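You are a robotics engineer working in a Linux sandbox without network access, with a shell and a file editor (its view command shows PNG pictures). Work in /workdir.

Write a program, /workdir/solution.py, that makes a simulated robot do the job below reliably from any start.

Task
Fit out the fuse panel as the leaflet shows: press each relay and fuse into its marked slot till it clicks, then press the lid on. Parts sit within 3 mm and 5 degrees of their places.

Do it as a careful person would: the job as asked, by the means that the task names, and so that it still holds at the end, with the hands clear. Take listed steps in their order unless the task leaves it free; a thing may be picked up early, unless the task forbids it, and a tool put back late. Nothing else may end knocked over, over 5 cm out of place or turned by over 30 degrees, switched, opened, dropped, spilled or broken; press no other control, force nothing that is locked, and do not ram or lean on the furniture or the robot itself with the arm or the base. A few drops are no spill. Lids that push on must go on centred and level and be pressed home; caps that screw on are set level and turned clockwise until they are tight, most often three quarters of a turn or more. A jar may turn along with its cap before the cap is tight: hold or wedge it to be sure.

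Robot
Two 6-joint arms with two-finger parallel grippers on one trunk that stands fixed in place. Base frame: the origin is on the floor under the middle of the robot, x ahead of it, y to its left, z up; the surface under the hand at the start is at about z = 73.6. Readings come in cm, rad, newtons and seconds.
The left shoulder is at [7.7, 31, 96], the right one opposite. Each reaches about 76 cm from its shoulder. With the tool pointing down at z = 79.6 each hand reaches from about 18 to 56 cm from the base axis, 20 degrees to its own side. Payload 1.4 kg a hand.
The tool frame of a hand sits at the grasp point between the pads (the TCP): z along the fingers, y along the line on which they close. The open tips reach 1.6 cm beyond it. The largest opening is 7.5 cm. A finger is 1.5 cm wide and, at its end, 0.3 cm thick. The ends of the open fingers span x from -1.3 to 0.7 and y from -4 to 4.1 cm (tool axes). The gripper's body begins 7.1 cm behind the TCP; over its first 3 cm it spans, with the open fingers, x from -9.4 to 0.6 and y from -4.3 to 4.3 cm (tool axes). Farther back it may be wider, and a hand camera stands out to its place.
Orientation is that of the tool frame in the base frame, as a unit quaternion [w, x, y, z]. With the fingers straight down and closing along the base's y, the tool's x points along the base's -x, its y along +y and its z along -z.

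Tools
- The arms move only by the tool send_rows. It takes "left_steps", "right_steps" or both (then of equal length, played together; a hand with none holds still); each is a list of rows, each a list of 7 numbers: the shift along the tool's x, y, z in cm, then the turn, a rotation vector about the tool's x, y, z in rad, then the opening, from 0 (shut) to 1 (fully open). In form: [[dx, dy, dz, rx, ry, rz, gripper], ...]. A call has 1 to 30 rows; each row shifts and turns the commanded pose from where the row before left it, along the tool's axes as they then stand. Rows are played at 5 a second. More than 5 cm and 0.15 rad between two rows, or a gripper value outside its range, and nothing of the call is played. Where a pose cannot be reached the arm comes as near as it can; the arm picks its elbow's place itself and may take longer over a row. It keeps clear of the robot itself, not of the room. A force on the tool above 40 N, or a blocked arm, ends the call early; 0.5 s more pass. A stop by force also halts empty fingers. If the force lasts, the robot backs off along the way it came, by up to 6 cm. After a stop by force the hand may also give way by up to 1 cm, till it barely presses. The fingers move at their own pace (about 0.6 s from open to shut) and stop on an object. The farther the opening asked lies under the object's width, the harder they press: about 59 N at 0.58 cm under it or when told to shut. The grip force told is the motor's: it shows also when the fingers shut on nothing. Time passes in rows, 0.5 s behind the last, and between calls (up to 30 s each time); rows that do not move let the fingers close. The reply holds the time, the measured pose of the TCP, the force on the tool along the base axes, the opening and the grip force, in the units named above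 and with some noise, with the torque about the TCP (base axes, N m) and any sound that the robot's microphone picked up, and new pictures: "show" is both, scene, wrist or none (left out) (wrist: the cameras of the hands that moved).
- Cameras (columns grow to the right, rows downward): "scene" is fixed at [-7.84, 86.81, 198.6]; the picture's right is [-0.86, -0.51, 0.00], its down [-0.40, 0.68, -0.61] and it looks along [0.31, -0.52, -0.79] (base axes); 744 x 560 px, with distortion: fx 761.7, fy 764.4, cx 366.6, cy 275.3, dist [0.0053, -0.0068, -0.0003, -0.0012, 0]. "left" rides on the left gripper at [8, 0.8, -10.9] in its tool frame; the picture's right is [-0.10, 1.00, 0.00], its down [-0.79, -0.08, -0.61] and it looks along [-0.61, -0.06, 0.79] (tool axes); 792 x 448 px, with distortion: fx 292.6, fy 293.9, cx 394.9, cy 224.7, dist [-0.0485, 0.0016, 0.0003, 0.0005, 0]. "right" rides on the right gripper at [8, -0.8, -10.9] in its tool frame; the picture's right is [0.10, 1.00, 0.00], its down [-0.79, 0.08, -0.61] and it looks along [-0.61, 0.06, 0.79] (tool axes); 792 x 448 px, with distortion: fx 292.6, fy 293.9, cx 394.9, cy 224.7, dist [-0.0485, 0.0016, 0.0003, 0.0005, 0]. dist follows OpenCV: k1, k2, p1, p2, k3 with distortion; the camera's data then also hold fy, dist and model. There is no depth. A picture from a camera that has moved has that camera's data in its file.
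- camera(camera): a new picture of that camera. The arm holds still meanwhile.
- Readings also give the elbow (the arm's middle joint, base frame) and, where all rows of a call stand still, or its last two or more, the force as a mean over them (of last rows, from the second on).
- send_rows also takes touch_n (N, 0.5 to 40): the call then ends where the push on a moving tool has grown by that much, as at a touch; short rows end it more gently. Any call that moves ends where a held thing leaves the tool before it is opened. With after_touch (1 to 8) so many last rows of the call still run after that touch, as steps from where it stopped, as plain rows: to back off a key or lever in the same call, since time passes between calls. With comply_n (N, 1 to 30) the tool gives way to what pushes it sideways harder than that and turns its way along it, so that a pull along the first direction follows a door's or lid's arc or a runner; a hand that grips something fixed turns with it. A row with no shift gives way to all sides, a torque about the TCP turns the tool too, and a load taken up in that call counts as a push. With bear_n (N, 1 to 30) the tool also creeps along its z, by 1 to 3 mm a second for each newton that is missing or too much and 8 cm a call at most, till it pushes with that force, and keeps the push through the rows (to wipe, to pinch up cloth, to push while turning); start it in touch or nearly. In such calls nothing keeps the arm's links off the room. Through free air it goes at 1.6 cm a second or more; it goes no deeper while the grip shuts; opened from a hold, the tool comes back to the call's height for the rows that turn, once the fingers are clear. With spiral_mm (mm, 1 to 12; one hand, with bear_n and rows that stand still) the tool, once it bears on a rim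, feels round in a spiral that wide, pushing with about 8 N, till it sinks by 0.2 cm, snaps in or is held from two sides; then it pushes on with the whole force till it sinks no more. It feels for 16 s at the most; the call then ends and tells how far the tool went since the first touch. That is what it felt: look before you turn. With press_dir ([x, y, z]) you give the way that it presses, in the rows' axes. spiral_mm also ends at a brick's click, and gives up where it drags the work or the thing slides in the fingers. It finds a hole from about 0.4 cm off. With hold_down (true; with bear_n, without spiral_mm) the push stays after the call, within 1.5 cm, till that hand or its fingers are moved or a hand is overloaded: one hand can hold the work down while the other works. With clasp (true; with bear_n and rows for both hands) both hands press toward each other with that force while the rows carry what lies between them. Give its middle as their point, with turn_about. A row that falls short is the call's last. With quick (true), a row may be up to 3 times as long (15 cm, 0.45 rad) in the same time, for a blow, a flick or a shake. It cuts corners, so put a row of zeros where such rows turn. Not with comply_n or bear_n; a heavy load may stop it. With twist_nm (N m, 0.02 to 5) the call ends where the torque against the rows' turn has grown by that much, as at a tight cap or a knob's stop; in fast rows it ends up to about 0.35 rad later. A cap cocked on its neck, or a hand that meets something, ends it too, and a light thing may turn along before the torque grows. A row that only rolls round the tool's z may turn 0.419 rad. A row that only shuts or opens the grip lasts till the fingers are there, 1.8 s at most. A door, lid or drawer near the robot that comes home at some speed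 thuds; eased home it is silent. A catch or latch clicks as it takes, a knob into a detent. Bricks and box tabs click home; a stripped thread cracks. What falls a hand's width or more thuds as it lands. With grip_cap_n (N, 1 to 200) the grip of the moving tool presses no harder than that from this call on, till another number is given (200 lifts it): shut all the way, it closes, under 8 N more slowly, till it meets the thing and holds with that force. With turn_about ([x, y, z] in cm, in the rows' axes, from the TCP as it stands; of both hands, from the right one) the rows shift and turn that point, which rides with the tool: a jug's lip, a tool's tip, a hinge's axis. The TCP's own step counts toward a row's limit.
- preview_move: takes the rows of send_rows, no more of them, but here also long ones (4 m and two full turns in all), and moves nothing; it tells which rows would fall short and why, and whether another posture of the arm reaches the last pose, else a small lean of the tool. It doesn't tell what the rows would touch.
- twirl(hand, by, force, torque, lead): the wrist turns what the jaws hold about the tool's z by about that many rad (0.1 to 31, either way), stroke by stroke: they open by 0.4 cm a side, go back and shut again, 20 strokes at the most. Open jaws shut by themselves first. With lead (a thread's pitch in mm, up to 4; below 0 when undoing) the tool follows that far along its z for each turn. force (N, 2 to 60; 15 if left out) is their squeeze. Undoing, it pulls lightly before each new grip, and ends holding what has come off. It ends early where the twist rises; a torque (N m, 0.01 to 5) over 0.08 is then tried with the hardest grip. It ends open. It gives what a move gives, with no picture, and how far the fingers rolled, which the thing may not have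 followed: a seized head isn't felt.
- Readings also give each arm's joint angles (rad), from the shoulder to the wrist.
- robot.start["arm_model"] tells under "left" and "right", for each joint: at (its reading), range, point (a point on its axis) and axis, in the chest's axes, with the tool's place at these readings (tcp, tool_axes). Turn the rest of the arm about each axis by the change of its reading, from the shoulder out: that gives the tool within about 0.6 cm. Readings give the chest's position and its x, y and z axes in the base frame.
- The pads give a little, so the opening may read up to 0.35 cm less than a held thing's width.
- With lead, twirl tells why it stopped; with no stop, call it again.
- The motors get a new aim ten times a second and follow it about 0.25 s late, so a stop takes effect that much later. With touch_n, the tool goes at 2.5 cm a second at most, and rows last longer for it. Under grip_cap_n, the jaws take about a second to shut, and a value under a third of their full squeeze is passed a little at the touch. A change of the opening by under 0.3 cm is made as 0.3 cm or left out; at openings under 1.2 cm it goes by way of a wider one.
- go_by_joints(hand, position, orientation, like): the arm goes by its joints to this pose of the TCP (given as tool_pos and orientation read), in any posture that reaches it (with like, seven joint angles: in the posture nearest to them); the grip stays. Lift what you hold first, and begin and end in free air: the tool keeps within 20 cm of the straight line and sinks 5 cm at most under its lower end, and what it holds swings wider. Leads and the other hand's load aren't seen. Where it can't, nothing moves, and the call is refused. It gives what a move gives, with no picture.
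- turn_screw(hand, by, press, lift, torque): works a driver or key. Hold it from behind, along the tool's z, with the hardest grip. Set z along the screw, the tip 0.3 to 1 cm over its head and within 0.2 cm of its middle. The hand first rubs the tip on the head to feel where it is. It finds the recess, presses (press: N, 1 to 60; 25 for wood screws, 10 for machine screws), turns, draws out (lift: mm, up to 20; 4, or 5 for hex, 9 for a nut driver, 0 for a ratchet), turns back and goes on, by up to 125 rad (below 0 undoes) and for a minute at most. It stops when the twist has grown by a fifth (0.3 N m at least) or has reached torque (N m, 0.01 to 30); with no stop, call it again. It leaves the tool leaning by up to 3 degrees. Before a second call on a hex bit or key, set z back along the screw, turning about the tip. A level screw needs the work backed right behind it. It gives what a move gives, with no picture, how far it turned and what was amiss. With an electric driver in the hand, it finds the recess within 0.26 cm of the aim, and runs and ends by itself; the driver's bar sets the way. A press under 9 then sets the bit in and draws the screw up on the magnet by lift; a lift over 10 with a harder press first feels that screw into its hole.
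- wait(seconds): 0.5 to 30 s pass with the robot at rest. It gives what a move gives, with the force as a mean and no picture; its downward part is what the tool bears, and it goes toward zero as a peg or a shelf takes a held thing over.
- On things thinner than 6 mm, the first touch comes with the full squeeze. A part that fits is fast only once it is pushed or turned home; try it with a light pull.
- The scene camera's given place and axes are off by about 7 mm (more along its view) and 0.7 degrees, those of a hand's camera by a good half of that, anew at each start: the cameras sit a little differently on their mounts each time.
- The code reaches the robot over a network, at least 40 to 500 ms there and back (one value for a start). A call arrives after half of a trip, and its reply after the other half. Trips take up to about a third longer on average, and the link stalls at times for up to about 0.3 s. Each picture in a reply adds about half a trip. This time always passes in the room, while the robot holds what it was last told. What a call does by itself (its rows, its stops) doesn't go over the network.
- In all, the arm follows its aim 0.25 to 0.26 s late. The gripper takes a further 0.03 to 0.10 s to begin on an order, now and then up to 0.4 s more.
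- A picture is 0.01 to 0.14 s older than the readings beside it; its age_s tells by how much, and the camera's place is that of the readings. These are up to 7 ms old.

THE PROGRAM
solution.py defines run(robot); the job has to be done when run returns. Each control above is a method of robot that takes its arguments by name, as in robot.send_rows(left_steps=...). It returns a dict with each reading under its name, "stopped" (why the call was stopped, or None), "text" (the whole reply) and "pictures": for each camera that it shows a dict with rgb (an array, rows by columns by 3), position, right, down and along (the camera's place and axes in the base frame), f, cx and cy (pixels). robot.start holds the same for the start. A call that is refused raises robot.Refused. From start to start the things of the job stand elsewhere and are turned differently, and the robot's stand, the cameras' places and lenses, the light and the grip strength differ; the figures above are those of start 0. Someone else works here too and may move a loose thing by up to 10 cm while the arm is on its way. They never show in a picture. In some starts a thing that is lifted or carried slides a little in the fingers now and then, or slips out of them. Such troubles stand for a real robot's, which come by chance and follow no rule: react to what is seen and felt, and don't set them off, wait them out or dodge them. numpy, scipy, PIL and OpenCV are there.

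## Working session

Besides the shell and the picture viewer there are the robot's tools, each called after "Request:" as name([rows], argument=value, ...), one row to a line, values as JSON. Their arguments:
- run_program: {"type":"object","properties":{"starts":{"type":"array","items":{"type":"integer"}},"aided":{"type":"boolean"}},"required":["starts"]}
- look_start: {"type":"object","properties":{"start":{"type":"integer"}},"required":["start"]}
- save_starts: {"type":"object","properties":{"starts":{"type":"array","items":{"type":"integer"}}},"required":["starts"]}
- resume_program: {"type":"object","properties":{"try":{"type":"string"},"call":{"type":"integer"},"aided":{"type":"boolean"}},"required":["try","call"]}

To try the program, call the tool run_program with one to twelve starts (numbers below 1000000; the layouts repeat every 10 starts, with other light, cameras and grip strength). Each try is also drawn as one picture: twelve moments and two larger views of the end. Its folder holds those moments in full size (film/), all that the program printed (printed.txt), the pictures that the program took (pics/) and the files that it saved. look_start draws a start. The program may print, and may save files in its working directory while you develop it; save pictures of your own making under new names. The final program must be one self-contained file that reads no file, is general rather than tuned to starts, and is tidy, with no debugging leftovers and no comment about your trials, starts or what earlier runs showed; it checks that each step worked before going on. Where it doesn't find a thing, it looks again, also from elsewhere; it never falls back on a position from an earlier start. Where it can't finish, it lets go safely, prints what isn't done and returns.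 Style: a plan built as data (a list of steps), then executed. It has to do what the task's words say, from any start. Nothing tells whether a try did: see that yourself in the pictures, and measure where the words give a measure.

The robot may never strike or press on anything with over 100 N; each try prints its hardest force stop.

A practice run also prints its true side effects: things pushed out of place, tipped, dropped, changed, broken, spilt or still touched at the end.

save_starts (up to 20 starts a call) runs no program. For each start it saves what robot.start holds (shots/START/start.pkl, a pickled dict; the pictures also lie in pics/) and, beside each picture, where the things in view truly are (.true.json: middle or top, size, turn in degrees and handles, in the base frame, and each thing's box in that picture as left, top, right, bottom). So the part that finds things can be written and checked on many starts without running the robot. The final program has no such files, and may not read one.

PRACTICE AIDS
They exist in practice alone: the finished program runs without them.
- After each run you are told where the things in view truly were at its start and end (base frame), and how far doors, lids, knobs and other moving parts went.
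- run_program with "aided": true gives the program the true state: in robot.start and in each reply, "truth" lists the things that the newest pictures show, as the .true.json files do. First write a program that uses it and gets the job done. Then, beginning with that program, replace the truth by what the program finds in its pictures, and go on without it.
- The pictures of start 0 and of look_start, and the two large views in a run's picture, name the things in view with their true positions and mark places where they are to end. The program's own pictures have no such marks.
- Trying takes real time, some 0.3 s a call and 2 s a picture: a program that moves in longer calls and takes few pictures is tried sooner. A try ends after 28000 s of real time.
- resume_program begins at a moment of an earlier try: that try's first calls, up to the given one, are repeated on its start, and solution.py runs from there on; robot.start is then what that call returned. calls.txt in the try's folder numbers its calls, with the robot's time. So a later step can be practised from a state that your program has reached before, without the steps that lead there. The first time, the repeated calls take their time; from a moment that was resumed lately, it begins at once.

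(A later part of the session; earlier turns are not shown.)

View /workdir/v/m0.png

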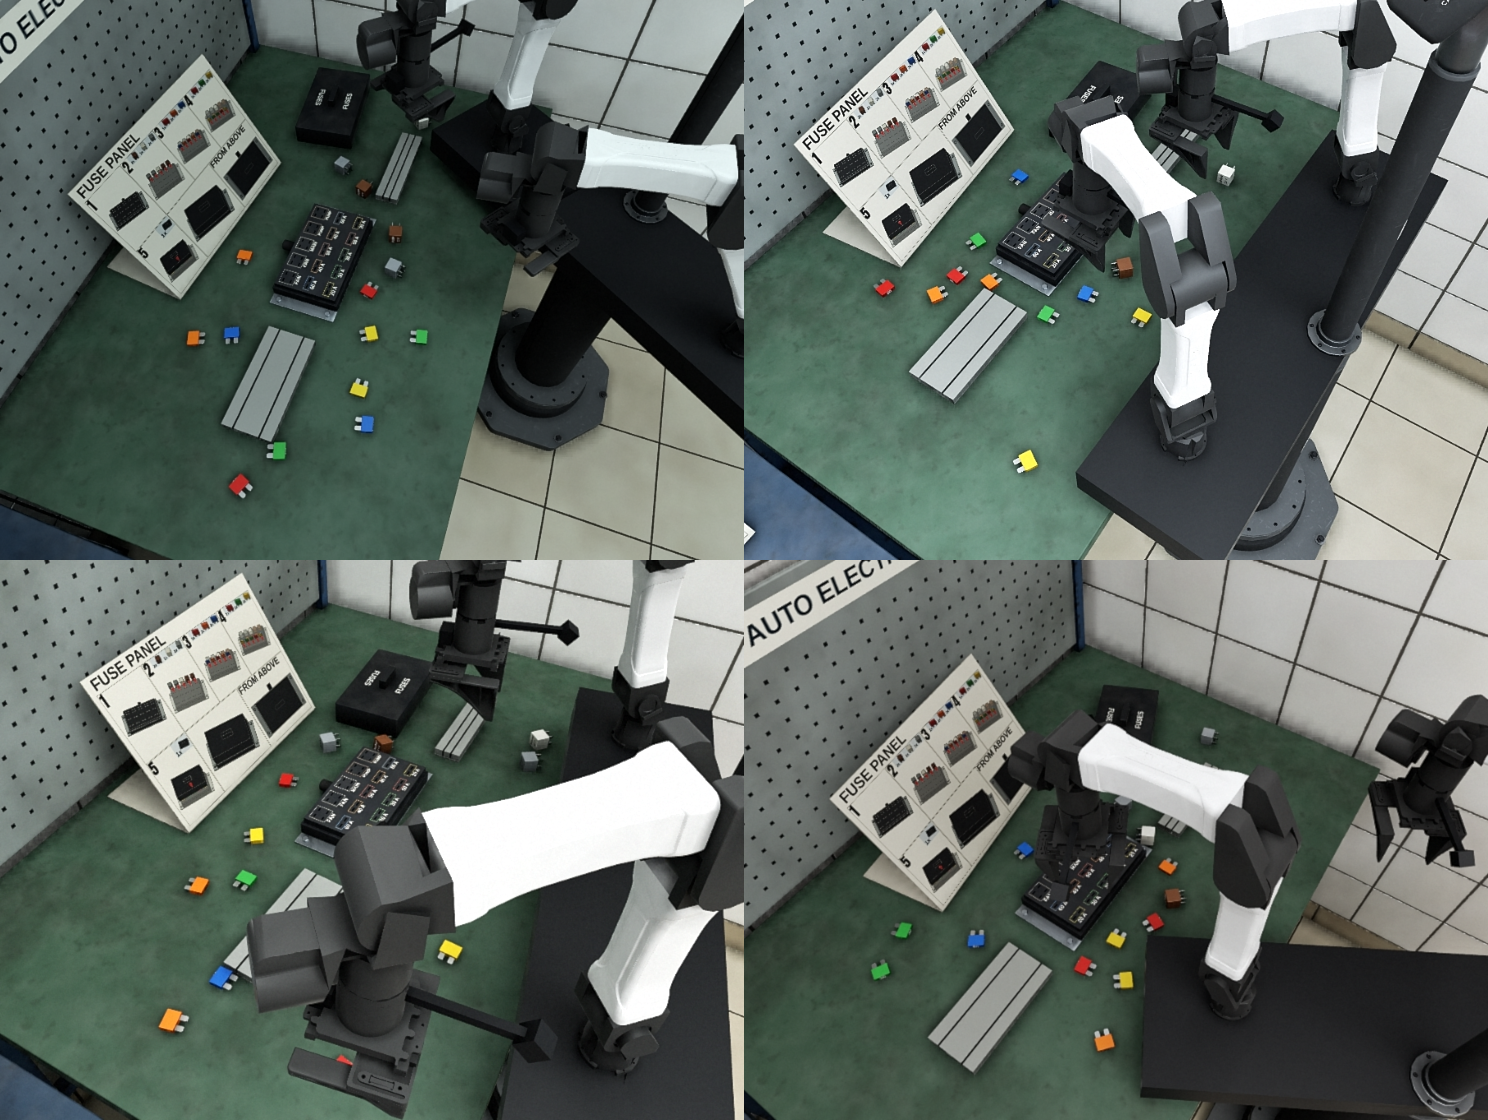

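View /workdir/v/m1.png

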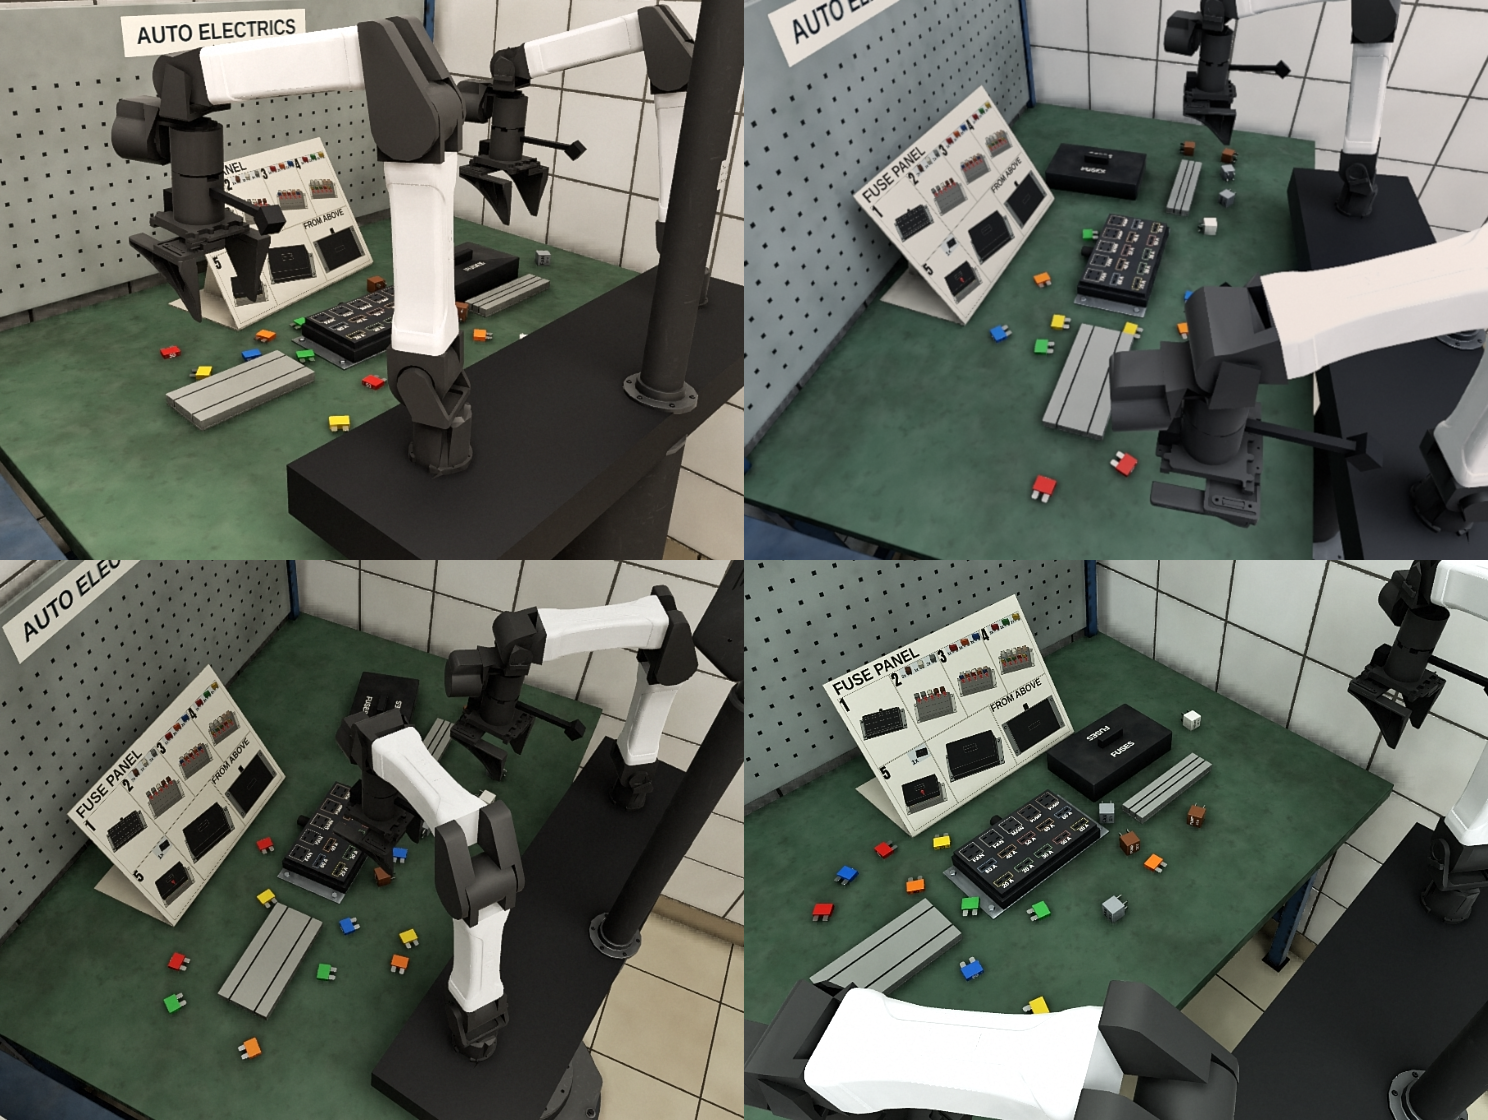

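```bash
cd /workdir; python3 - <<'E'
import json,pickle,numpy as np
for s in range(20):
    d=pickle.load(open(f'/workdir/shots/{s}/start.pkl','rb'))
    th={}
    for c in ('scene','left','right'):
        for t in json.load(open(f'/workdir/shots/{s}/pics/000_{c}.true.json'))['things']:
            th[(t['name'],tuple(t['centre']))]=t
    ds=[]
    for k,t in th.items():
        c=np.array(t['centre'])
        ds.append((round(min(np.hypot(c[0]-6,c[1]-30),np.hypot(c[0]-6,c[1]+30))),k[0][:1] if 'lid' not in k[0] else 'L'))
    print(s,len(th),' '.join(f'{a}{b}' for a,b in sorted(ds)))
    if s>=10:
      for n in sorted(set(k[0] for k in th)):
        print('   ',n,[(*t['centre'],t['yaw'],t['tilt']) for k,t in th.items() if k[0]==n][:3])
E
```

```text
0 16 25m 27r 28m 28r 30m 34m 36r 36r 39m 49m 51r 54m 56m 60m 62m 66L
1 16 24r 30r 32r 37r 37r 44m 45L 47m 52m 62m 62m 68m 72m 78m 80m 88m
2 16 25m 25r 26r 29m 37m 37m 37r 40r 46r 50m 55m 56m 58L 60m 65m 66m
3 16 16r 17r 26m 29r 32m 39m 43m 44r 51L 51m 55r 56m 59m 61m 65m 65m
4 16 18m 20m 22m 24m 25m 25r 33m 39f 41r 47m 50r 51m 61m 61m 68r 72L
5 16 24r 27m 32m 37m 38r 39r 43m 48L 48m 50r 52m 52m 58m 58r 61m 62m
6 16 28r 28r 34r 35m 40m 40r 41m 49r 50m 51m 54m 59L 61m 62m 63m 71m
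7 16 22m 25m 27r 28r 29m 34m 37m 39r 40r 43r 44m 49m 52m 55m 58L 59m
8 16 39m 43r 45m 49r 51m 51r 55m 58r 61m 65r 67L 71m 77m 78m 81m 82m
9 16 25m 26m 26r 27m 29m 34m 38m 39r 47m 51m 51r 55m 55m 60r 64r 69L
10 16 25m 27r 28m 28r 30m 34m 36r 36r 39m 49m 51r 54m 56m 60m 62m 66L
    fuse panel lid [(71.6, -31.2, 76.6, 52.0, 0)]
    maxi fuse [(33.1, 38.6, 73.6, -39.0, 90), (62.8, 4.3, 73.6, 76.0, 90), (35.8, 46.2, 73.6, 20.0, 90)]
    relay [(37.2, -12.6, 74.5, 27.0, 90), (54.8, -14.0, 74.5, 147.0, 90), (32.6, 5.9, 74.5, 5.0, 90)]
11 16 33m 33r 35m 36r 37m 39r 41r 42m 43m 47m 47r 52m 59L 64m 67m 71m
    fuse panel lid [(58.3, -56.3, 77.3, 87.0, 0)]
    maxi fuse [(38.1, 23.2, 74.3, -86.0, 90), (69.7, -9.1, 74.3, -2.0, 90), (57.5, 37.3, 74.3, 58.0, 90)]
    relay [(36.7, -10.5, 75.2, 162.0, 90), (52.5, -37.5, 75.2, 154.0, 90), (35.4, -55.7, 75.2, -148.0, 90)]
12 16 39m 40r 40r 41m 49r 50m 51m 52r 60r 65m 70m 70m 73L 74m 80m 81m
    fuse panel lid [(79.0, -29.8, 78.5, 96.0, 0)]
    maxi fuse [(82.2, -4.0, 75.4, -4.0, 90), (69.7, 19.4, 75.4, 167.0, 90), (85.7, 32.3, 75.4, -97.0, 90)]
    relay [(45.0, -19.6, 76.4, -12.0, 90), (63.4, -12.4, 76.6, -88.0, 96), (46.3, -29.2, 76.4, -85.0, 90)]
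13 16 16r 17r 26m 29r 32m 39m 43m 44r 51L 51m 55r 56m 59m 61m 65m 65m
    fuse panel lid [(54.8, -43.8, 76.7, -96.0, 0)]
    maxi fuse [(36.5, 6.0, 73.6, 100.0, 90), (61.0, 38.2, 73.6, 94.0, 90), (36.6, 37.7, 73.6, -22.0, 90)]
    relay [(60.9, -24.9, 74.6, -143.0, 90), (21.8, -31.7, 74.6, -157.0, 90), (20.8, -39.2, 74.6, -144.0, 90)]
14 16 21m 24m 30m 30m 31m 34r 37r 42m 50r 51m 55r 58m 59r 64m 64m 73L
    fuse panel lid [(76.7, -10.9, 77.6, -50.0, 0)]
    maxi fuse [(54.0, 46.6, 74.6, -128.0, 90), (41.9, 8.2, 74.6, -168.0, 90), (34.6, 19.7, 74.6, -11.0, 90)]
    relay [(61.2, -24.4, 75.5, -150.0, 90), (59.5, 5.4, 75.5, 91.0, 90), (50.1, 7.2, 75.8, -61.0, 92)]
15 16 32m 37m 37r 40m 40r 45m 49r 49r 50m 54L 56m 59m 61m 61m 68r 69m
    fuse panel lid [(59.1, -17.9, 77.9, -89.0, 0)]
    maxi fuse [(43.2, 16.0, 74.9, -68.0, 90), (40.2, -1.4, 74.9, 126.0, 90), (42.2, 24.1, 74.9, -174.0, 90)]
    relay [(53.9, -40.4, 75.8, -41.0, 90), (40.8, 9.8, 75.8, 137.0, 90), (31.8, -2.9, 75.8, -51.0, 90)]
16 16 26r 27r 30r 35m 36m 38r 41r 45m 49m 59m 60L 61m 62m 64m 66m 69m
    fuse panel lid [(65.4, -21.1, 77.8, -5.0, 0)]
    maxi fuse [(40.1, 17.9, 74.7, -8.0, 90), (40.8, 26.1, 74.7, 18.0, 90), (60.6, 59.3, 74.7, -10.0, 90)]
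    relay [(32.7, -15.8, 75.7, -131.0, 90), (32.5, -25.9, 75.7, 110.0, 90), (37.5, -4.2, 75.7, 7.0, 90)]
17 16 22m 25m 27r 28r 29m 34m 37m 39r 40r 43r 44m 49m 52m 55m 58L 59m
    fuse panel lid [(63.6, -29.2, 76.7, -67.0, 0)]
    maxi fuse [(37.8, 19.4, 73.6, 148.0, 90), (37.7, 48.9, 73.6, -29.0, 90), (58.9, 43.9, 73.6, 107.0, 90)]
    relay [(38.4, -7.6, 74.6, 97.0, 90), (33.5, -30.3, 74.6, 173.0, 90), (31.8, -21.8, 74.6, 0.0, 90)]
18 16 27m 28r 29m 34r 35r 37m 42r 45m 49m 52L 53r 58m 61m 66m 66m 68m
    fuse panel lid [(58.1, -35.0, 77.4, 87.0, 0)]
    maxi fuse [(71.3, 19.3, 74.3, 17.0, 90), (32.7, -19.2, 74.3, 95.0, 90), (67.3, 26.3, 74.3, 43.0, 90)]
    relay [(47.5, -22.3, 75.3, -46.0, 90), (31.2, -6.8, 75.3, -97.0, 90), (52.9, -55.3, 75.3, -10.0, 90)]
19 16 29m 29m 29m 32m 32r 35m 37m 46r 53m 56m 56r 58m 59m 63r 66r 73L
    fuse panel lid [(78.8, -20.2, 77.7, -142.0, 0)]
    maxi fuse [(32.4, 17.8, 74.6, 128.0, 90), (63.6, 25.0, 74.6, -169.0, 90), (60.8, 43.4, 74.6, -80.0, 90)]
    relay [(35.5, -18.9, 75.6, 26.0, 90), (68.5, 9.4, 75.6, 136.0, 90), (60.8, -19.9, 75.6, 13.0, 90)]
```

View /workdir/v/m2.png

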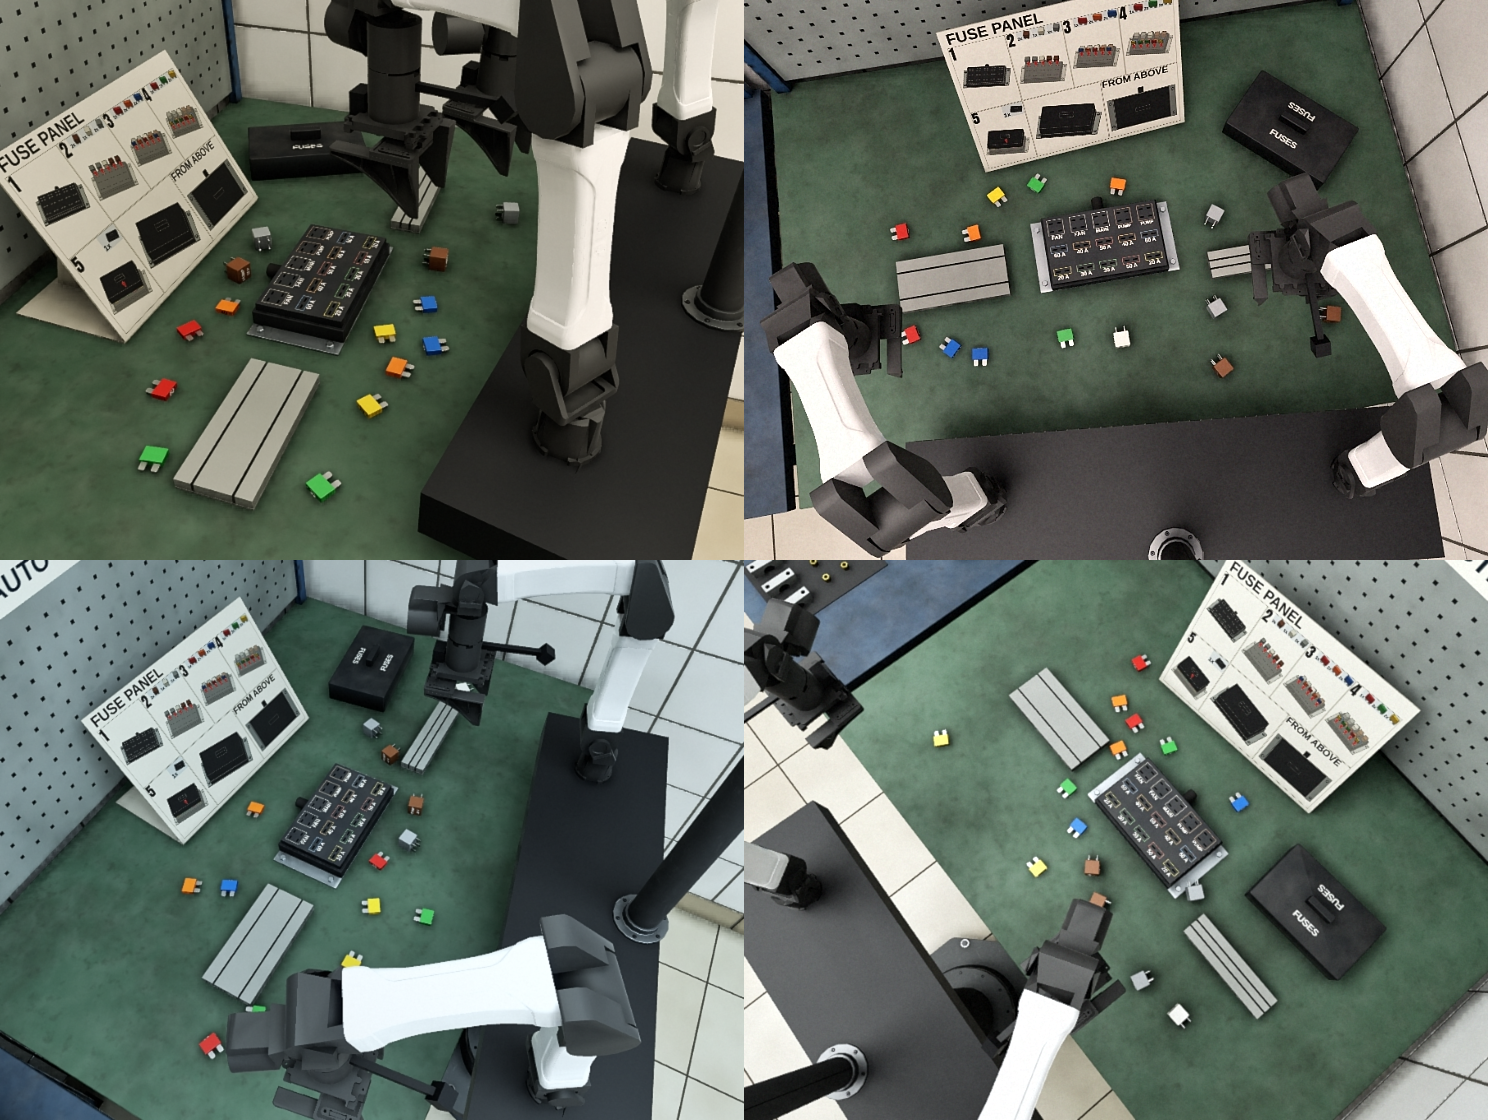

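Request:
look_start(start=1)

```text
clock: 0.0
left_tool_pos: [27.29, -2.78, 98.06]
left_orientation: [0.005, 0.001, 1.0, -0.004]
left_wrist_force: [0.5, -0.6, -0.2]
left_moment: [-0.01, 0.03, -0.02]
left_width: 7.5
left_grip_force: 0.0
left_joint angles: [0.908, 0.581, 0.0, 1.068, 1.482, 1.573, 0.904]
left_elbow: [16.21, 17.0, 118.11]
right_tool_pos: [24.98, -36.51, 102.92]
right_orientation: [0.002, -0.003, 1.0, 0.001]
right_wrist_force: [-0.3, 0.4, -1.3]
right_moment: [-0.01, 0.03, 0.02]
right_width: 7.5
right_grip_force: 0.1
right_joint angles: [-0.272, -0.098, 0.0, 1.723, 1.515, 1.567, -0.278]
right_elbow: [5.39, -29.82, 122.31]
chest position: [-0.01, 0.01, 96.0]
chest axes: [[1.0, 0.0001, 0.0], [-0.0001, 1.0, 0.0], [0.0, 0.0, 1.0]]
pictures: runs/002_start1/pics/000_scene.png, runs/002_start1/pics/000_right.png, runs/002_start1/pics/000_left.png
```

View /workdir/runs/002_start1/pics/000_scene.png

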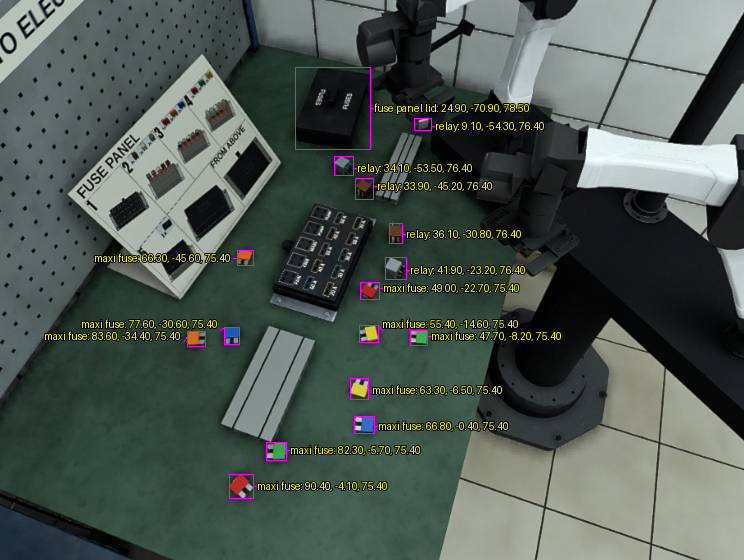

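```bash
mkdir -p /workdir/src; cd /workdir; cat > src/kin.py <<'E'
import numpy as np
import cv2
from scipy.spatial.transform import Rotation

UP = np.array([0.0, 0.0, 1.0])


def unit(v):
    v = np.asarray(v, float)
    return v / max(np.linalg.norm(v), 1e-12)


def rot(vector):
    return cv2.Rodrigues(np.asarray(vector, float))[0]


def rotvec(matrix):
    return Rotation.from_matrix(matrix).as_rotvec()


def frame(axes=None, origin=(0, 0, 0)):
    pose = np.eye(4)
    if axes is not None:
        pose[:3, :3] = axes
    pose[:3, 3] = origin
    return pose


def inverse(pose):
    return frame(pose[:3, :3].T, -pose[:3, :3].T @ pose[:3, 3])


def apply(pose, points):
    return np.asarray(points, float) @ pose[:3, :3].T + pose[:3, 3]


def wrap(angle):
    return (angle + np.pi) % (2 * np.pi) - np.pi


def heading(angle):
    return np.array([np.cos(angle), np.sin(angle), 0.0])


def tool_axes(yaw, lean):
    """Fingers down, camera on the side opposite to yaw; lean swings the tips toward yaw."""
    ahead = heading(yaw)
    z = np.sin(lean) * ahead - np.cos(lean) * UP
    y = np.cross(UP, ahead)
    return np.column_stack([np.cross(y, z), y, z])


class Kinematics:
    def __init__(self, model, chest):
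        keep = [i for i, axis in enumerate(model["axis"]) if np.linalg.norm(axis) > 0.5]
        self.keep = keep
        self.at = np.array(model["at"])[keep]
        self.range = np.array(model["range"])[keep]
        self.points = apply(chest, np.array(model["point"])[keep])
        self.axes = np.array([unit(chest[:3, :3] @ model["axis"][i]) for i in keep])
        axes = Rotation.from_matrix(np.array(model["tool_axes"]).T).as_matrix()
        self.home = chest @ frame(axes, model["tcp"])
        p, a = self.points, self.axes
        self.base = np.array([p[0, 0], p[0, 1], p[1, 2]])
        self.offset = np.linalg.norm(p[1] - self.base)
        self.upper = np.linalg.norm(p[2] - p[1])
        self.fore = np.linalg.norm(p[3] - p[2])
        wrist = p[5] + a[5] * ((p[4] - p[5]) @ a[5])
        self.neck = np.linalg.norm(wrist - p[3])
        self.wrist = apply(inverse(self.home), wrist)
        out = unit((wrist - self.base) * [1, 1, 0])
        self.signs = np.sign([a[0, 2], 1, 1, 1, a[4] @ np.cross(self.home[:3, 2], np.cross(UP, out)),
                              a[5] @ self.home[:3, 2]])
        self.zero = np.zeros(6)
        self.zero = self.at - self.solve(self.home)[0]

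    def solve(self, pose):
        """Joint angles for a tool pose, and by how many cm the pose lies within the arm's length."""
        wrist = apply(pose, self.wrist) - self.base
        swing = np.arctan2(wrist[1], wrist[0])
        out = heading(swing)
        side = np.array([-out[1], out[0], 0.0])
        z = pose[:3, 2]
        pitch = np.arctan2(z @ out, z[2]) % (2 * np.pi)
        bend = np.arcsin(np.clip(z @ side, -1, 1))
        roll = np.arctan2(pose[:3, 0] @ side, pose[:3, 1] @ side)
        r = wrist @ out - self.offset - self.neck * np.sin(pitch)
        h = wrist[2] - self.neck * np.cos(pitch)
        span = max(np.hypot(r, h), 1e-6)
        elbow = np.arccos(np.clip((span ** 2 - self.upper ** 2 - self.fore ** 2) / (2 * self.upper * self.fore), -1, 1))
        shoulder = np.arctan2(r, h) - np.arctan2(self.fore * np.sin(elbow), self.upper + self.fore * np.cos(elbow))
        angles = np.array([swing, shoulder, elbow, pitch - shoulder - elbow, bend, roll])
        return angles * self.signs + self.zero, self.upper + self.fore - span

    def chain(self, joints):
        pose, points = np.eye(4), []
        for point, axis, turn in zip(self.points, self.axes, joints - self.at):
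            points.append(apply(pose, point))
            r = rot(axis * turn)
            pose = pose @ frame(r, point - r @ point)
        return pose @ self.home, np.array(points)

    def forward(self, joints):
        return self.chain(joints)[0]

    def margin(self, pose):
        q, spare = self.solve(pose)
        return min(np.min(q - self.range[:, 0]), np.min(self.range[:, 1] - q)), spare
E
python3 - <<'E'
import sys,pickle; sys.path.insert(0,'/workdir/src')
from kin import *
np.set_printoptions(precision=3,suppress=True)
for s in (0,1,4):
  d=pickle.load(open(f'/workdir/shots/{s}/start.pkl','rb'))
  for h in ('left','right'):
    k=Kinematics(d['arm_model'][h],frame(np.array(d['chest axes']).T,d['chest position']))
    print(k.base,k.offset,k.upper,k.fore,k.neck,k.wrist,k.signs,k.zero)
    q=k.at+np.array([.3,.4,-.3,-.5,.6,-.8]); print(k.solve(k.forward(q))[0]-q)
E
```

```text
[ 5.99 29.99 96.01] 1.999699977496624 26.396266781497722 25.22830949548542 7.407681063291716 [ -4.398   0.007 -16.624] [-1.  1.  1.  1.  1. -1.] [ 0.     0.     0.24  -0.241  1.571  0.   ]
[ 0. -0. -0.  0. -0.  0.]
[  5.99 -30.01  96.01] 1.998124120268809 26.398094628211332 25.21852691970727 7.394470714042825 [ -4.401   0.009 -16.629] [ 1.  1.  1.  1. -1.  1.] [-0.    -0.     0.241 -0.24   1.571 -0.   ]
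[-0.  0. -0.  0.  0. -0.]
[ 5.987 30.011 96.   ] 2.002323660174096 26.397715850003852 25.226004562726082 7.3938823649125025 [ -4.396   0.001 -16.632] [-1.  1.  1.  1.  1. -1.] [ 0.     0.     0.239 -0.24   1.571 -0.   ]
[ 0.    -0.     0.001 -0.    -0.    -0.   ]
[  5.993 -29.989  96.   ] 2.004120764865479 26.397971514254646 25.22159007955932 7.393900671908348 [ -4.405  -0.    -16.628] [ 1.  1.  1.  1. -1.  1.] [-0.    -0.     0.24  -0.24   1.571 -0.   ]
[-0.  0.  0. -0.  0. -0.]
[ 6.012 30.008 96.01 ] 1.9962466374674284 26.400884456622585 25.223276943908775 7.392197451545936 [ -4.4   -0.   -16.64] [-1.  1.  1.  1.  1. -1.] [-0.    -0.     0.24  -0.24   1.571  0.   ]
[ 0. -0. -0.  0. -0. -0.]
[  5.988 -29.992  96.01 ] 1.99444243748673 26.3978092434517 25.226854733814122 7.395585725250002 [ -4.402  -0.007 -16.634] [ 1.  1.  1.  1. -1.  1.] [ 0.001 -0.     0.24  -0.24   1.571  0.   ]
[ 0. -0.  0. -0. -0.  0.]
```

```bash
cd /workdir; cat > src/ex_common.py <<'E'

import pickle, time, os
np.set_printoptions(precision=3, suppress=True, linewidth=170)
LOG = []
class Hand:
    def __init__(s, robot, name):
        s.robot, s.name = robot, name
        d = robot.start
        s.kin = Kinematics(d['arm_model'][name], frame(np.array(d['chest axes']).T, d['chest position']))
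        s.take(d); s.cmd = s.pose.copy(); s.grip = min(1, d[name+'_width']/7.5)
    def take(s, r):
        s.r = r
        w, x, y, z = r[s.name+'_orientation']
        s.pose = frame(Rotation.from_quat([x, y, z, w]).as_matrix(), r[s.name+'_tool_pos'])
    def rows(s, poses, **kw):
        for i in range(0, len(poses), 30):
            rows = []
            for p in poses[i:i+30]:
                d = inverse(s.cmd) @ p
                rows.append([*map(float, d[:3, 3]), *map(float, rotvec(d[:3, :3])), float(s.grip)])
                s.cmd = p
            r = s.robot.send_rows(**{s.name+'_steps': rows}, **kw)
            s.take(r)
            if r['stopped']: print('STOP', r['stopped']); break
        print(s.name, 'cmd', s.cmd[:3, 3], 'err', s.pose[:3, 3]-s.cmd[:3, 3], np.degrees(rotvec(s.pose[:3,:3]@s.cmd[:3,:3].T)), 'F', r[s.name+'_wrist_force'], 'w', r[s.name+'_width'], r['clock'])
        return r
    def go(s, pose, **kw):
        print('margin', s.kin.margin(pose))
        a, b = s.kin.solve(s.cmd)[0], s.kin.solve(pose)[0]
        n = int(np.abs(a-b).max()/0.05)+2
        return s.rows([s.kin.forward(a+(b-a)*t) for t in np.linspace(0, 1, n+1)[1:]], **kw)
    def line(s, pose, step=1.0, **kw):
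        d = pose[:3,3]-s.cmd[:3,3]; w = rotvec(pose[:3,:3]@s.cmd[:3,:3].T)
        n = int(max(np.linalg.norm(d)/step, np.linalg.norm(w)/0.08))+1
        return s.rows([frame(rot(w*t)@s.cmd[:3,:3], s.cmd[:3,3]+d*t) for t in np.linspace(0,1,n+1)[1:]], **kw)
    def opening(s, w, **kw):
        s.grip = w/7.5
        return s.rows([s.cmd], **kw)
def snap(robot, cam, tag=''):
    r = robot.camera(camera=cam)
    LOG.append((tag, cam, r))
    pickle.dump(LOG, open('log.pkl', 'wb'))
    return r
E
cat > src/ex1.py <<'E'
def run(robot):
    print(os.getcwd(), os.path.exists('/workdir/src/kin.py'), [a for a in dir(robot) if a[0] != '_'])
    L, R = Hand(robot, 'left'), Hand(robot, 'right')
    print(robot.start.get('truth'))
    D = np.radians
    r = R.go(frame(tool_axes(0, 0), (43, 0, 88))); print(r['text'])
    r = snap(robot, 'right'); print(r['text']); print(r.keys())
    R.go(frame(tool_axes(0, D(20)), (52, 2, 84))); snap(robot, 'right')
    R.go(frame(tool_axes(0, D(45)), (52, 2, 82))); R.opening(2.9); snap(robot, 'right'); snap(robot, 'scene')
    R.opening(0); snap(robot, 'right'); R.opening(7.5)
    R.go(frame(tool_axes(0, D(45)), (62, 6, 92))); snap(robot, 'right')
    R.go(frame(tool_axes(D(90), D(-30)), (47, -4, 84))); snap(robot, 'right')
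    R.go(frame(tool_axes(D(0), D(0)), (38, -3, 92)))
    L.go(frame(tool_axes(D(-90), D(70)), (40, 12, 96))); snap(robot, 'left')
    R.opening(2.9); snap(robot, 'left'); snap(robot, 'scene')
    R.go(frame(tool_axes(D(-60), D(0)), (38, -3, 92))); snap(robot, 'left')
    R.go(frame(tool_axes(D(90), D(0)), (38, -6, 92))); snap(robot, 'left')
    R.go(frame(tool_axes(D(0), D(0)), (30, -30, 96)))
    L.go(frame(tool_axes(0, D(45)), (62, 16, 92))); snap(robot, 'left')
    L.go(frame(tool_axes(D(-90), D(-30)), (46, 9, 84))); snap(robot, 'left')
    L.go(frame(tool_axes(D(0), D(0)), (36, 12, 80))); snap(robot, 'left')
    L.go(frame(tool_axes(D(-90), D(30)), (32, 9, 80))); snap(robot, 'left')
E
cat src/kin.py src/ex_common.py src/ex1.py > solution.py
```

```text
(no output)
```

Request:
run_program(starts=[0], aided=true)

```text
start 0: the program ran to its end; ended at 94 s after 37 calls; force stops 0; side effects: panel relay is still touched; picture: runs/003_start0/film.png
truly, at the start (base frame, cm): relay middle [37.2, -12.6, 75.0], turned 27.0 degrees; relay middle [54.8, -14.0, 75.0], turned 147.0 degrees; relay middle [32.6, 5.9, 75.0], turned 5.0 degrees; relay middle [34.0, -34.1, 75.0], turned 79.0 degrees; relay middle [25.9, -12.4, 75.0], turned 34.0 degrees; maxi fuse middle [33.1, 38.6, 74.0], turned -39.0 degrees; maxi fuse middle [62.8, 4.3, 74.0], turned 76.0 degrees; maxi fuse middle [35.8, 46.2, 74.0], turned 20.0 degrees; maxi fuse middle [55.1, 33.9, 74.0], turned 12.0 degrees; maxi fuse middle [30.8, 32.9, 74.0], turned 89.0 degrees; maxi fuse middle [62.3, 28.4, 74.0], turned 125.0 degrees; maxi fuse middle [64.8, 20.3, 74.0], turned -127.0 degrees; maxi fuse middle [33.1, 16.4, 74.0], turned 99.0 degrees; maxi fuse middle [56.4,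 48.1, 74.0], turned 10.0 degrees; maxi fuse middle [37.9, 53.0, 74.0], turned 59.0 degrees; fuse panel lid middle [71.6, -31.2, 77.1], turned 52.0 degrees
truly, at the end (base frame, cm): relay middle [37.2, -12.6, 75.0], turned 27.0 degrees; relay middle [54.8, -14.0, 75.0], turned 147.0 degrees; relay middle [31.9, 5.4, 75.0], turned 21.0 degrees; relay middle [34.0, -34.1, 75.0], turned 79.0 degrees; relay middle [25.9, -12.4, 75.0], turned 34.0 degrees; maxi fuse middle [33.1, 38.6, 74.0], turned -39.0 degrees; maxi fuse middle [62.8, 4.3, 74.0], turned 76.0 degrees; maxi fuse middle [35.8, 46.2, 74.0], turned 20.0 degrees; maxi fuse middle [55.1, 33.9, 74.0], turned 12.0 degrees; maxi fuse middle [30.8, 32.9, 74.0], turned 89.0 degrees; maxi fuse middle [62.3, 28.4, 74.0], turned 125.0 degrees; maxi fuse middle [64.8, 20.3, 74.0], turned -127.0 degrees; maxi fuse middle [33.1, 16.4, 74.0], turned 99.0 degrees; maxi fuse middle [56.4, 48.1, 74.0], turned 10.0 degrees; maxi fuse middle [37.9, 53.0, 74.0], turned 59.0 degrees; fuse panel lid middle [71.6, -31.2, 77.1], turned 52.0 degrees
2  1.997 82.003] err [ 0.018 -0.087 -0.333] [-0.461  0.589 -0.068] F [4.1, 3.2, -0.1] w 2.89 15.8
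right cmd [52.002  1.997 82.003] err [-0.022 -0.037 -0.323] [-0.461  0.589 -0.068] F [0.9, 0.5, -1.1] w 0.0 17.6
right cmd [52.002  1.997 82.003] err [-0.022 -0.037 -0.333] [-0.461  0.589 -0.068] F [1.2, 1.2, -1.2] w 7.45 19.2
margin (np.float64(0.20579178477891769), np.float64(-3.8406038226684416))
right cmd [59.088  3.779 90.851] err [-0.098  0.091 -0.211] [-0.161 -0.028 -0.192] F [0.1, -0.3, -0.5] w 7.45 24.9
margin (np.float64(-0.29331847454423055), np.float64(-5.525313111794851))
right cmd [42.988 -7.734 83.317] err [ 1.282  0.794 -0.547] [  5.622 -10.997  -9.001] F [-8.6, -9.2, -0.2] w 7.45 30.7
margin (np.float64(0.17235863223214154), np.float64(3.87656872054788))
right cmd [38.002 -3.001 92.001] err [ 0.418  0.911 -1.281] [  5.285 -10.686  -8.273] F [0.6, 1.3, 0.4] w 7.45 37.3
margin (np.float64(0.3314624152124044), np.float64(17.166557376152653))
left cmd [39.997 11.998 95.999] err [-0.077  0.182 -0.069] [ 0.395 -0.066  0.346] F [3.9, 2.7, 0.6] w 7.51 43.2
right cmd [38.002 -3.001 92.001] err [ 0.358  0.881 -1.231] [  5.514 -10.684  -8.387] F [1.9, 2.4, 0.8] w 2.89 44.4
margin (np.float64(0.2937103862133932), np.float64(7.473726575357851))
right cmd [38.001 -3.    92.001] err [ 0.319  0.93  -1.051] [  5.64  -10.688  -8.658] F [-6.3, -3.4, -2.8] w 2.89 49.8
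margin (np.float64(0.2560139304100073), np.float64(6.176986137543565))
right cmd [38.001 -6.001 92.001] err [-0.051  0.961 -1.181] [  6.259 -11.136  -9.023] F [5.1, 5.2, 2.0] w 2.89 61.5
margin (np.float64(0.29881970815129777), np.float64(15.919566645715506))
right cmd [ 30.    -29.999  95.999] err [-3.98   2.219 -5.749] [  5.978 -11.036  -8.507] F [4.3, 1.6, 2.2] w 2.89 65.9
margin (np.float64(1.1184817557090336), np.float64(6.36717548831038))
left cmd [61.999 15.997 92.001] err [-0.159  0.223  0.159] [-0.164 -0.177 -0.193] F [-1.3, 1.2, 0.7] w 7.51 73.4
margin (np.float64(-0.2822447571739486), np.float64(-1.3570684299825544))
left cmd [44.963  9.855 83.818] err [ 2.747  0.525 -0.408] [ -8.409 -11.38   13.221] F [2.6, -1.4, -0.4] w 7.51 79.4
margin (np.float64(0.7649504109167391), np.float64(13.936868566895633))
left cmd [36. 12. 80.] err [ 3.48 -2.16 -2.02] [ -8.056 -11.504  12.541] F [7.2, -2.1, -2.2] w 7.51 87.3
margin (np.float64(0.8040419647747363), np.float64(23.92917231374017))
left cmd [31.999  9.    80.   ] err [ 4.751 -3.02  -1.96 ] [ -8.537 -11.965  13.236] F [0.3, 0.0, 0.6] w 7.51 94.1
```

```bash
cd /workdir; ls -R runs/003_start0 | head -80; cut -c1-600 runs/003_start0/printed.txt | head -70; head -c 1500 runs/003_start0/calls.txt
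```

```text
runs/003_start0:
calls.txt
film
film.png
log.pkl
pics
printed.txt
solution.py

runs/003_start0/film:
00_0s.png
01_6s.png
02_16s.png
03_25s.png
04_37s.png
05_43s.png
06_50s.png
07_57s.png
08_73s.png
09_79s.png
10_94s.png
11_94s.png

runs/003_start0/pics:
000_left.json
000_left.png
000_right.json
000_right.png
000_scene.json
000_scene.png
003_right.json
003_right.png
005_right.json
005_right.png
009_right.json
009_right.png
010_scene.json
010_scene.png
012_right.json
012_right.png
016_right.json
016_right.png
019_right.json
019_right.png
024_left.json
024_left.png
026_left.json
026_left.png
027_scene.json
027_scene.png
030_left.json
030_left.png
034_left.json
034_left.png
040_left.json
040_left.png
043_left.json
043_left.png
047_left.json
047_left.png
050_left.json
050_left.png
/workdir/runs/003_start0 True ['Refused', 'start']
[{'name': 'relay', 'centre': [37.2, -12.6, 75.0], 'size': [2.8, 2.8, 3.8], 'yaw': 27.0, 'tilt': 90, 'foot_top_z': [73.6, 76.4]}, {'name': 'relay', 'centre': [54.8, -14.0, 75.0], 'size': [2.8, 2.8, 3.8], 'yaw': 147.0, 'tilt': 90, 'foot_top_z': [73.6, 76.4]}, {'name': 'relay', 'centre': [32.6, 5.9, 75.0], 'size': [2.8, 2.8, 3.8], 'yaw': 5.0, 'tilt': 90, 'foot_top_z': [73.6, 76.4]}, {'name': 'relay', 'centre': [34.0, -34.1, 75.0], 'size': [2.8, 2.8, 3.8], 'yaw': 79.0, 'tilt': 90, 'foot_top_z': [73.6, 76.4]}, {'name': 'relay', 'centre': [25.9, -12.4, 75.0], 'size': [2.8, 2.8, 3.8], 'yaw': 34.0, 't
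margin (np.float64(-0.10956479890674142), np.float64(-0.07498745332340917))
right cmd [42.946 -0.042 87.979] err [-0.026 -0.308 -0.069] [ 0.344 -0.115 -0.   ] F [7.9, 6.6, 0.3] w 7.51 6.3
clock: 6.3
left_tool_pos: [27.01, 45.33, 96.44]
left_orientation: [-0.003, -0.001, 1.0, 0.006]
left_wrist_force: [0.1, -0.4, 0.3]
left_moment: [0.01, 0.01, -0.01]
left_width: 7.51
left_grip_force: 0.1
left_joint angles: [-0.536, 0.094, 0.0, 1.789, 1.257, 1.583, -0.534]
left_elbow: [9.88, 32.31, 122.3]
right_tool_pos: [42.92, -0.35, 87.91]
right_orientation: [0.001, 0.0, 1.0, 0.003]
right_wrist_force: [7.9, 6.6, 0.3]
right_moment: [-0.07, 0.13, 0.01]
right_width: 7.51
right_grip_force: 0.0
right_joint angles: [0.621, 1.143, 0.0, 0.466, 1.525, 1.567, 0.621]
right_elbow: [27.21, -14.78, 106.91]
right joints allow a turn about the tool's z of: [1.396, 0.0]
chest position: [-0.01, -0.01, 96.01]
chest axes: [[1.0, 0.0, 0.0], [0.0, 1.0, 0.0], [0.0, 0.0, 1.0]]
taken
dict_keys(['stopped', 'text', 'taken', 'truth', 'pictures'])
margin (np.float64(0.20579178477891769), np.float64(-0.5290789689681574))
right cmd [51.587  1.698 83.879] err [-0.287  0.012 -0.099] [ 0.003  0.416 -0.   ] F [-7.0, -4.7, 0.9] w 7.51 8.9
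margin (np.float64(1.0578210035422777), np.float64(8.35082131940429))
right cmd [52.002  1.997 82.003] err [-0.042 -0.017 -0.333] [-0.461  0.589 -0.068] F [2.7, 2.3, -0.3] w 7.51 14.8
right cmd [52.002  1.997 82.003] err [ 0.018 -0.087 -0.333] [-0.461  0.589 -0.068] F [4.1, 3.2, -0.1] w 2.89 15.8
right cmd [52.002  1.997 82.003] err [-0.022 -0.037 -0.323] [-0.461  0.589 -0.068] F [0.9, 0.5, -1.1] w 0.0 17.6
right cmd [52.002  1.997 82.003] err [-0.022 -0.037 -0.333] [-0.461  0.589 -0.068] F [1.2, 1.2, -1.2] w 7.45 19.2
margin (np.float64(0.20579178477891769), np.float64(-3.8406038226684416))
right cmd [59.088  3.779 90.851] err [-0.098  0.091 -0.211] [-0.161 -0.028 -0.192] F [0.1, -0.3, -0.5] w 7.45 24.9
margin (np.float64(-0.29331847454423055), np.float64(-5.525313111794851))
right cmd [42.988 -7.734 83.317] err [ 1.282  0.794 -0.547] [  5.622 -10.997  -9.001] F [-8.6, -9.2, -0.2] w 7.45 30.7
margin (np.float64(0.17235863223214154), np.float64(3.87656872054788))
right cmd [38.002 -3.001 92.001] err [ 0.418  0.911 -1.281] [  5.285 -10.686  -8.273] F [0.6, 1.3, 0.4] w 7.45 37.3
margin (np.float64(0.3314624152124044), np.float64(17.166557376152653))
left cmd [39.997 11.998 95.999] err [-0.077  0.182 -0.069] [ 0.395 -0.066  0.346] F [3.9, 2.7, 0.6] w 7.51 43.2
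right cmd [38.002 -3.001 92.001] err [ 0.358  0.881 -1.231] [  5.514 -10.684  -8.387] F [1.9, 2.4, 0.8] w 2.89 44.4
margin (np.float64(0.2937103862133932), np.float64(7.473726575357851))
right cmd [38.001 -3.    92.001] err [ 0.319  0.93  -1.051] [  5.64  -10.688  -8.658] F [-6.3, -3.4, -2.8] w 2.89 49.8
margin (np.float64(0.2560139304100073), np.float64(6.176986137543565))
right cmd [38.001 -6.001 92.001] err [-0.051  0.961 -1.181] [  6.259 -11.136  -9.023] F [5.1, 5.2, 2.0] w 2.89 61.5
margin (np.float64(0.29881970815129777), np.float64(15.919566645715506))
right cmd [ 30.    -29.999  95.999] err [-3.98   2.219 -5.749] [  5.978 -11.036  -8.507] F [4.3, 1.6, 2.2] w 2.89 65.9
margin (np.float64(1.1184817557090336), np.float64(6.36717548831038))
left cmd [61.999 15.997 92.001] err [-0.159  0.223  0.159] [-0.164 -0.177 -0.193] F [-1.3, 1.2, 0.7] w 7.51 73.4
margin (np.float64(-0.2822447571739486), np.float64(-1.3570684299825544))
left cmd [44.963  9.855 83.818] err [ 2.747  0.525 -0.408] [ -8.409 -11.38   13.221] F [2.6, -1.4, -0.4] w 7.51 79.4
margin (np.float64(0.7649504109167391), np.float64(13.936868566895633))
left cmd [36. 12. 80.] err [ 3.48 -2.16 -2.02] [ -8.056 -11.504  12.541] F [7.2, -2.1, -2.2] w 7.51 87.3
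margin (np.float64(0.8040419647747363), np.float64(23.92917231374017))
left cmd [31.999  9.    80.   ] err [ 4.751 -3.02  -1.96 ] [ -8.537 -11.965  13.236] F [0.3, 0.0, 0.6] w 7.51 94.1
1 6.3 s send_rows
2 6.4 s camera
3 8.9 s send_rows
4 9.1 s camera
5 14.8 s send_rows
6 15.8 s send_rows
7 15.9 s camera
8 16.1 s camera
9 17.6 s send_rows
10 17.7 s camera
11 19.2 s send_rows
12 24.9 s send_rows
13 25.0 s camera
14 30.7 s send_rows
15 30.8 s camera
16 37.3 s send_rows
17 43.2 s send_rows
18 43.3 s camera
19 44.4 s send_rows
20 44.5 s camera
21 44.7 s camera
22 49.8 s send_rows
23 50.0 s camera
24 56.6 s send_rows
25 61.5 s send_rows
26 61.6 s camera
27 65.9 s send_rows
28 72.5 s send_rows
29 73.4 s send_rows
30 73.5 s camera
31 79.4 s send_rows
32 79.5 s camera
33 86.2 s send_rows
34 87.3 s send_rows
35 87.4 s camera
36 94.1 s send_rows
37 94.2 s camera
```

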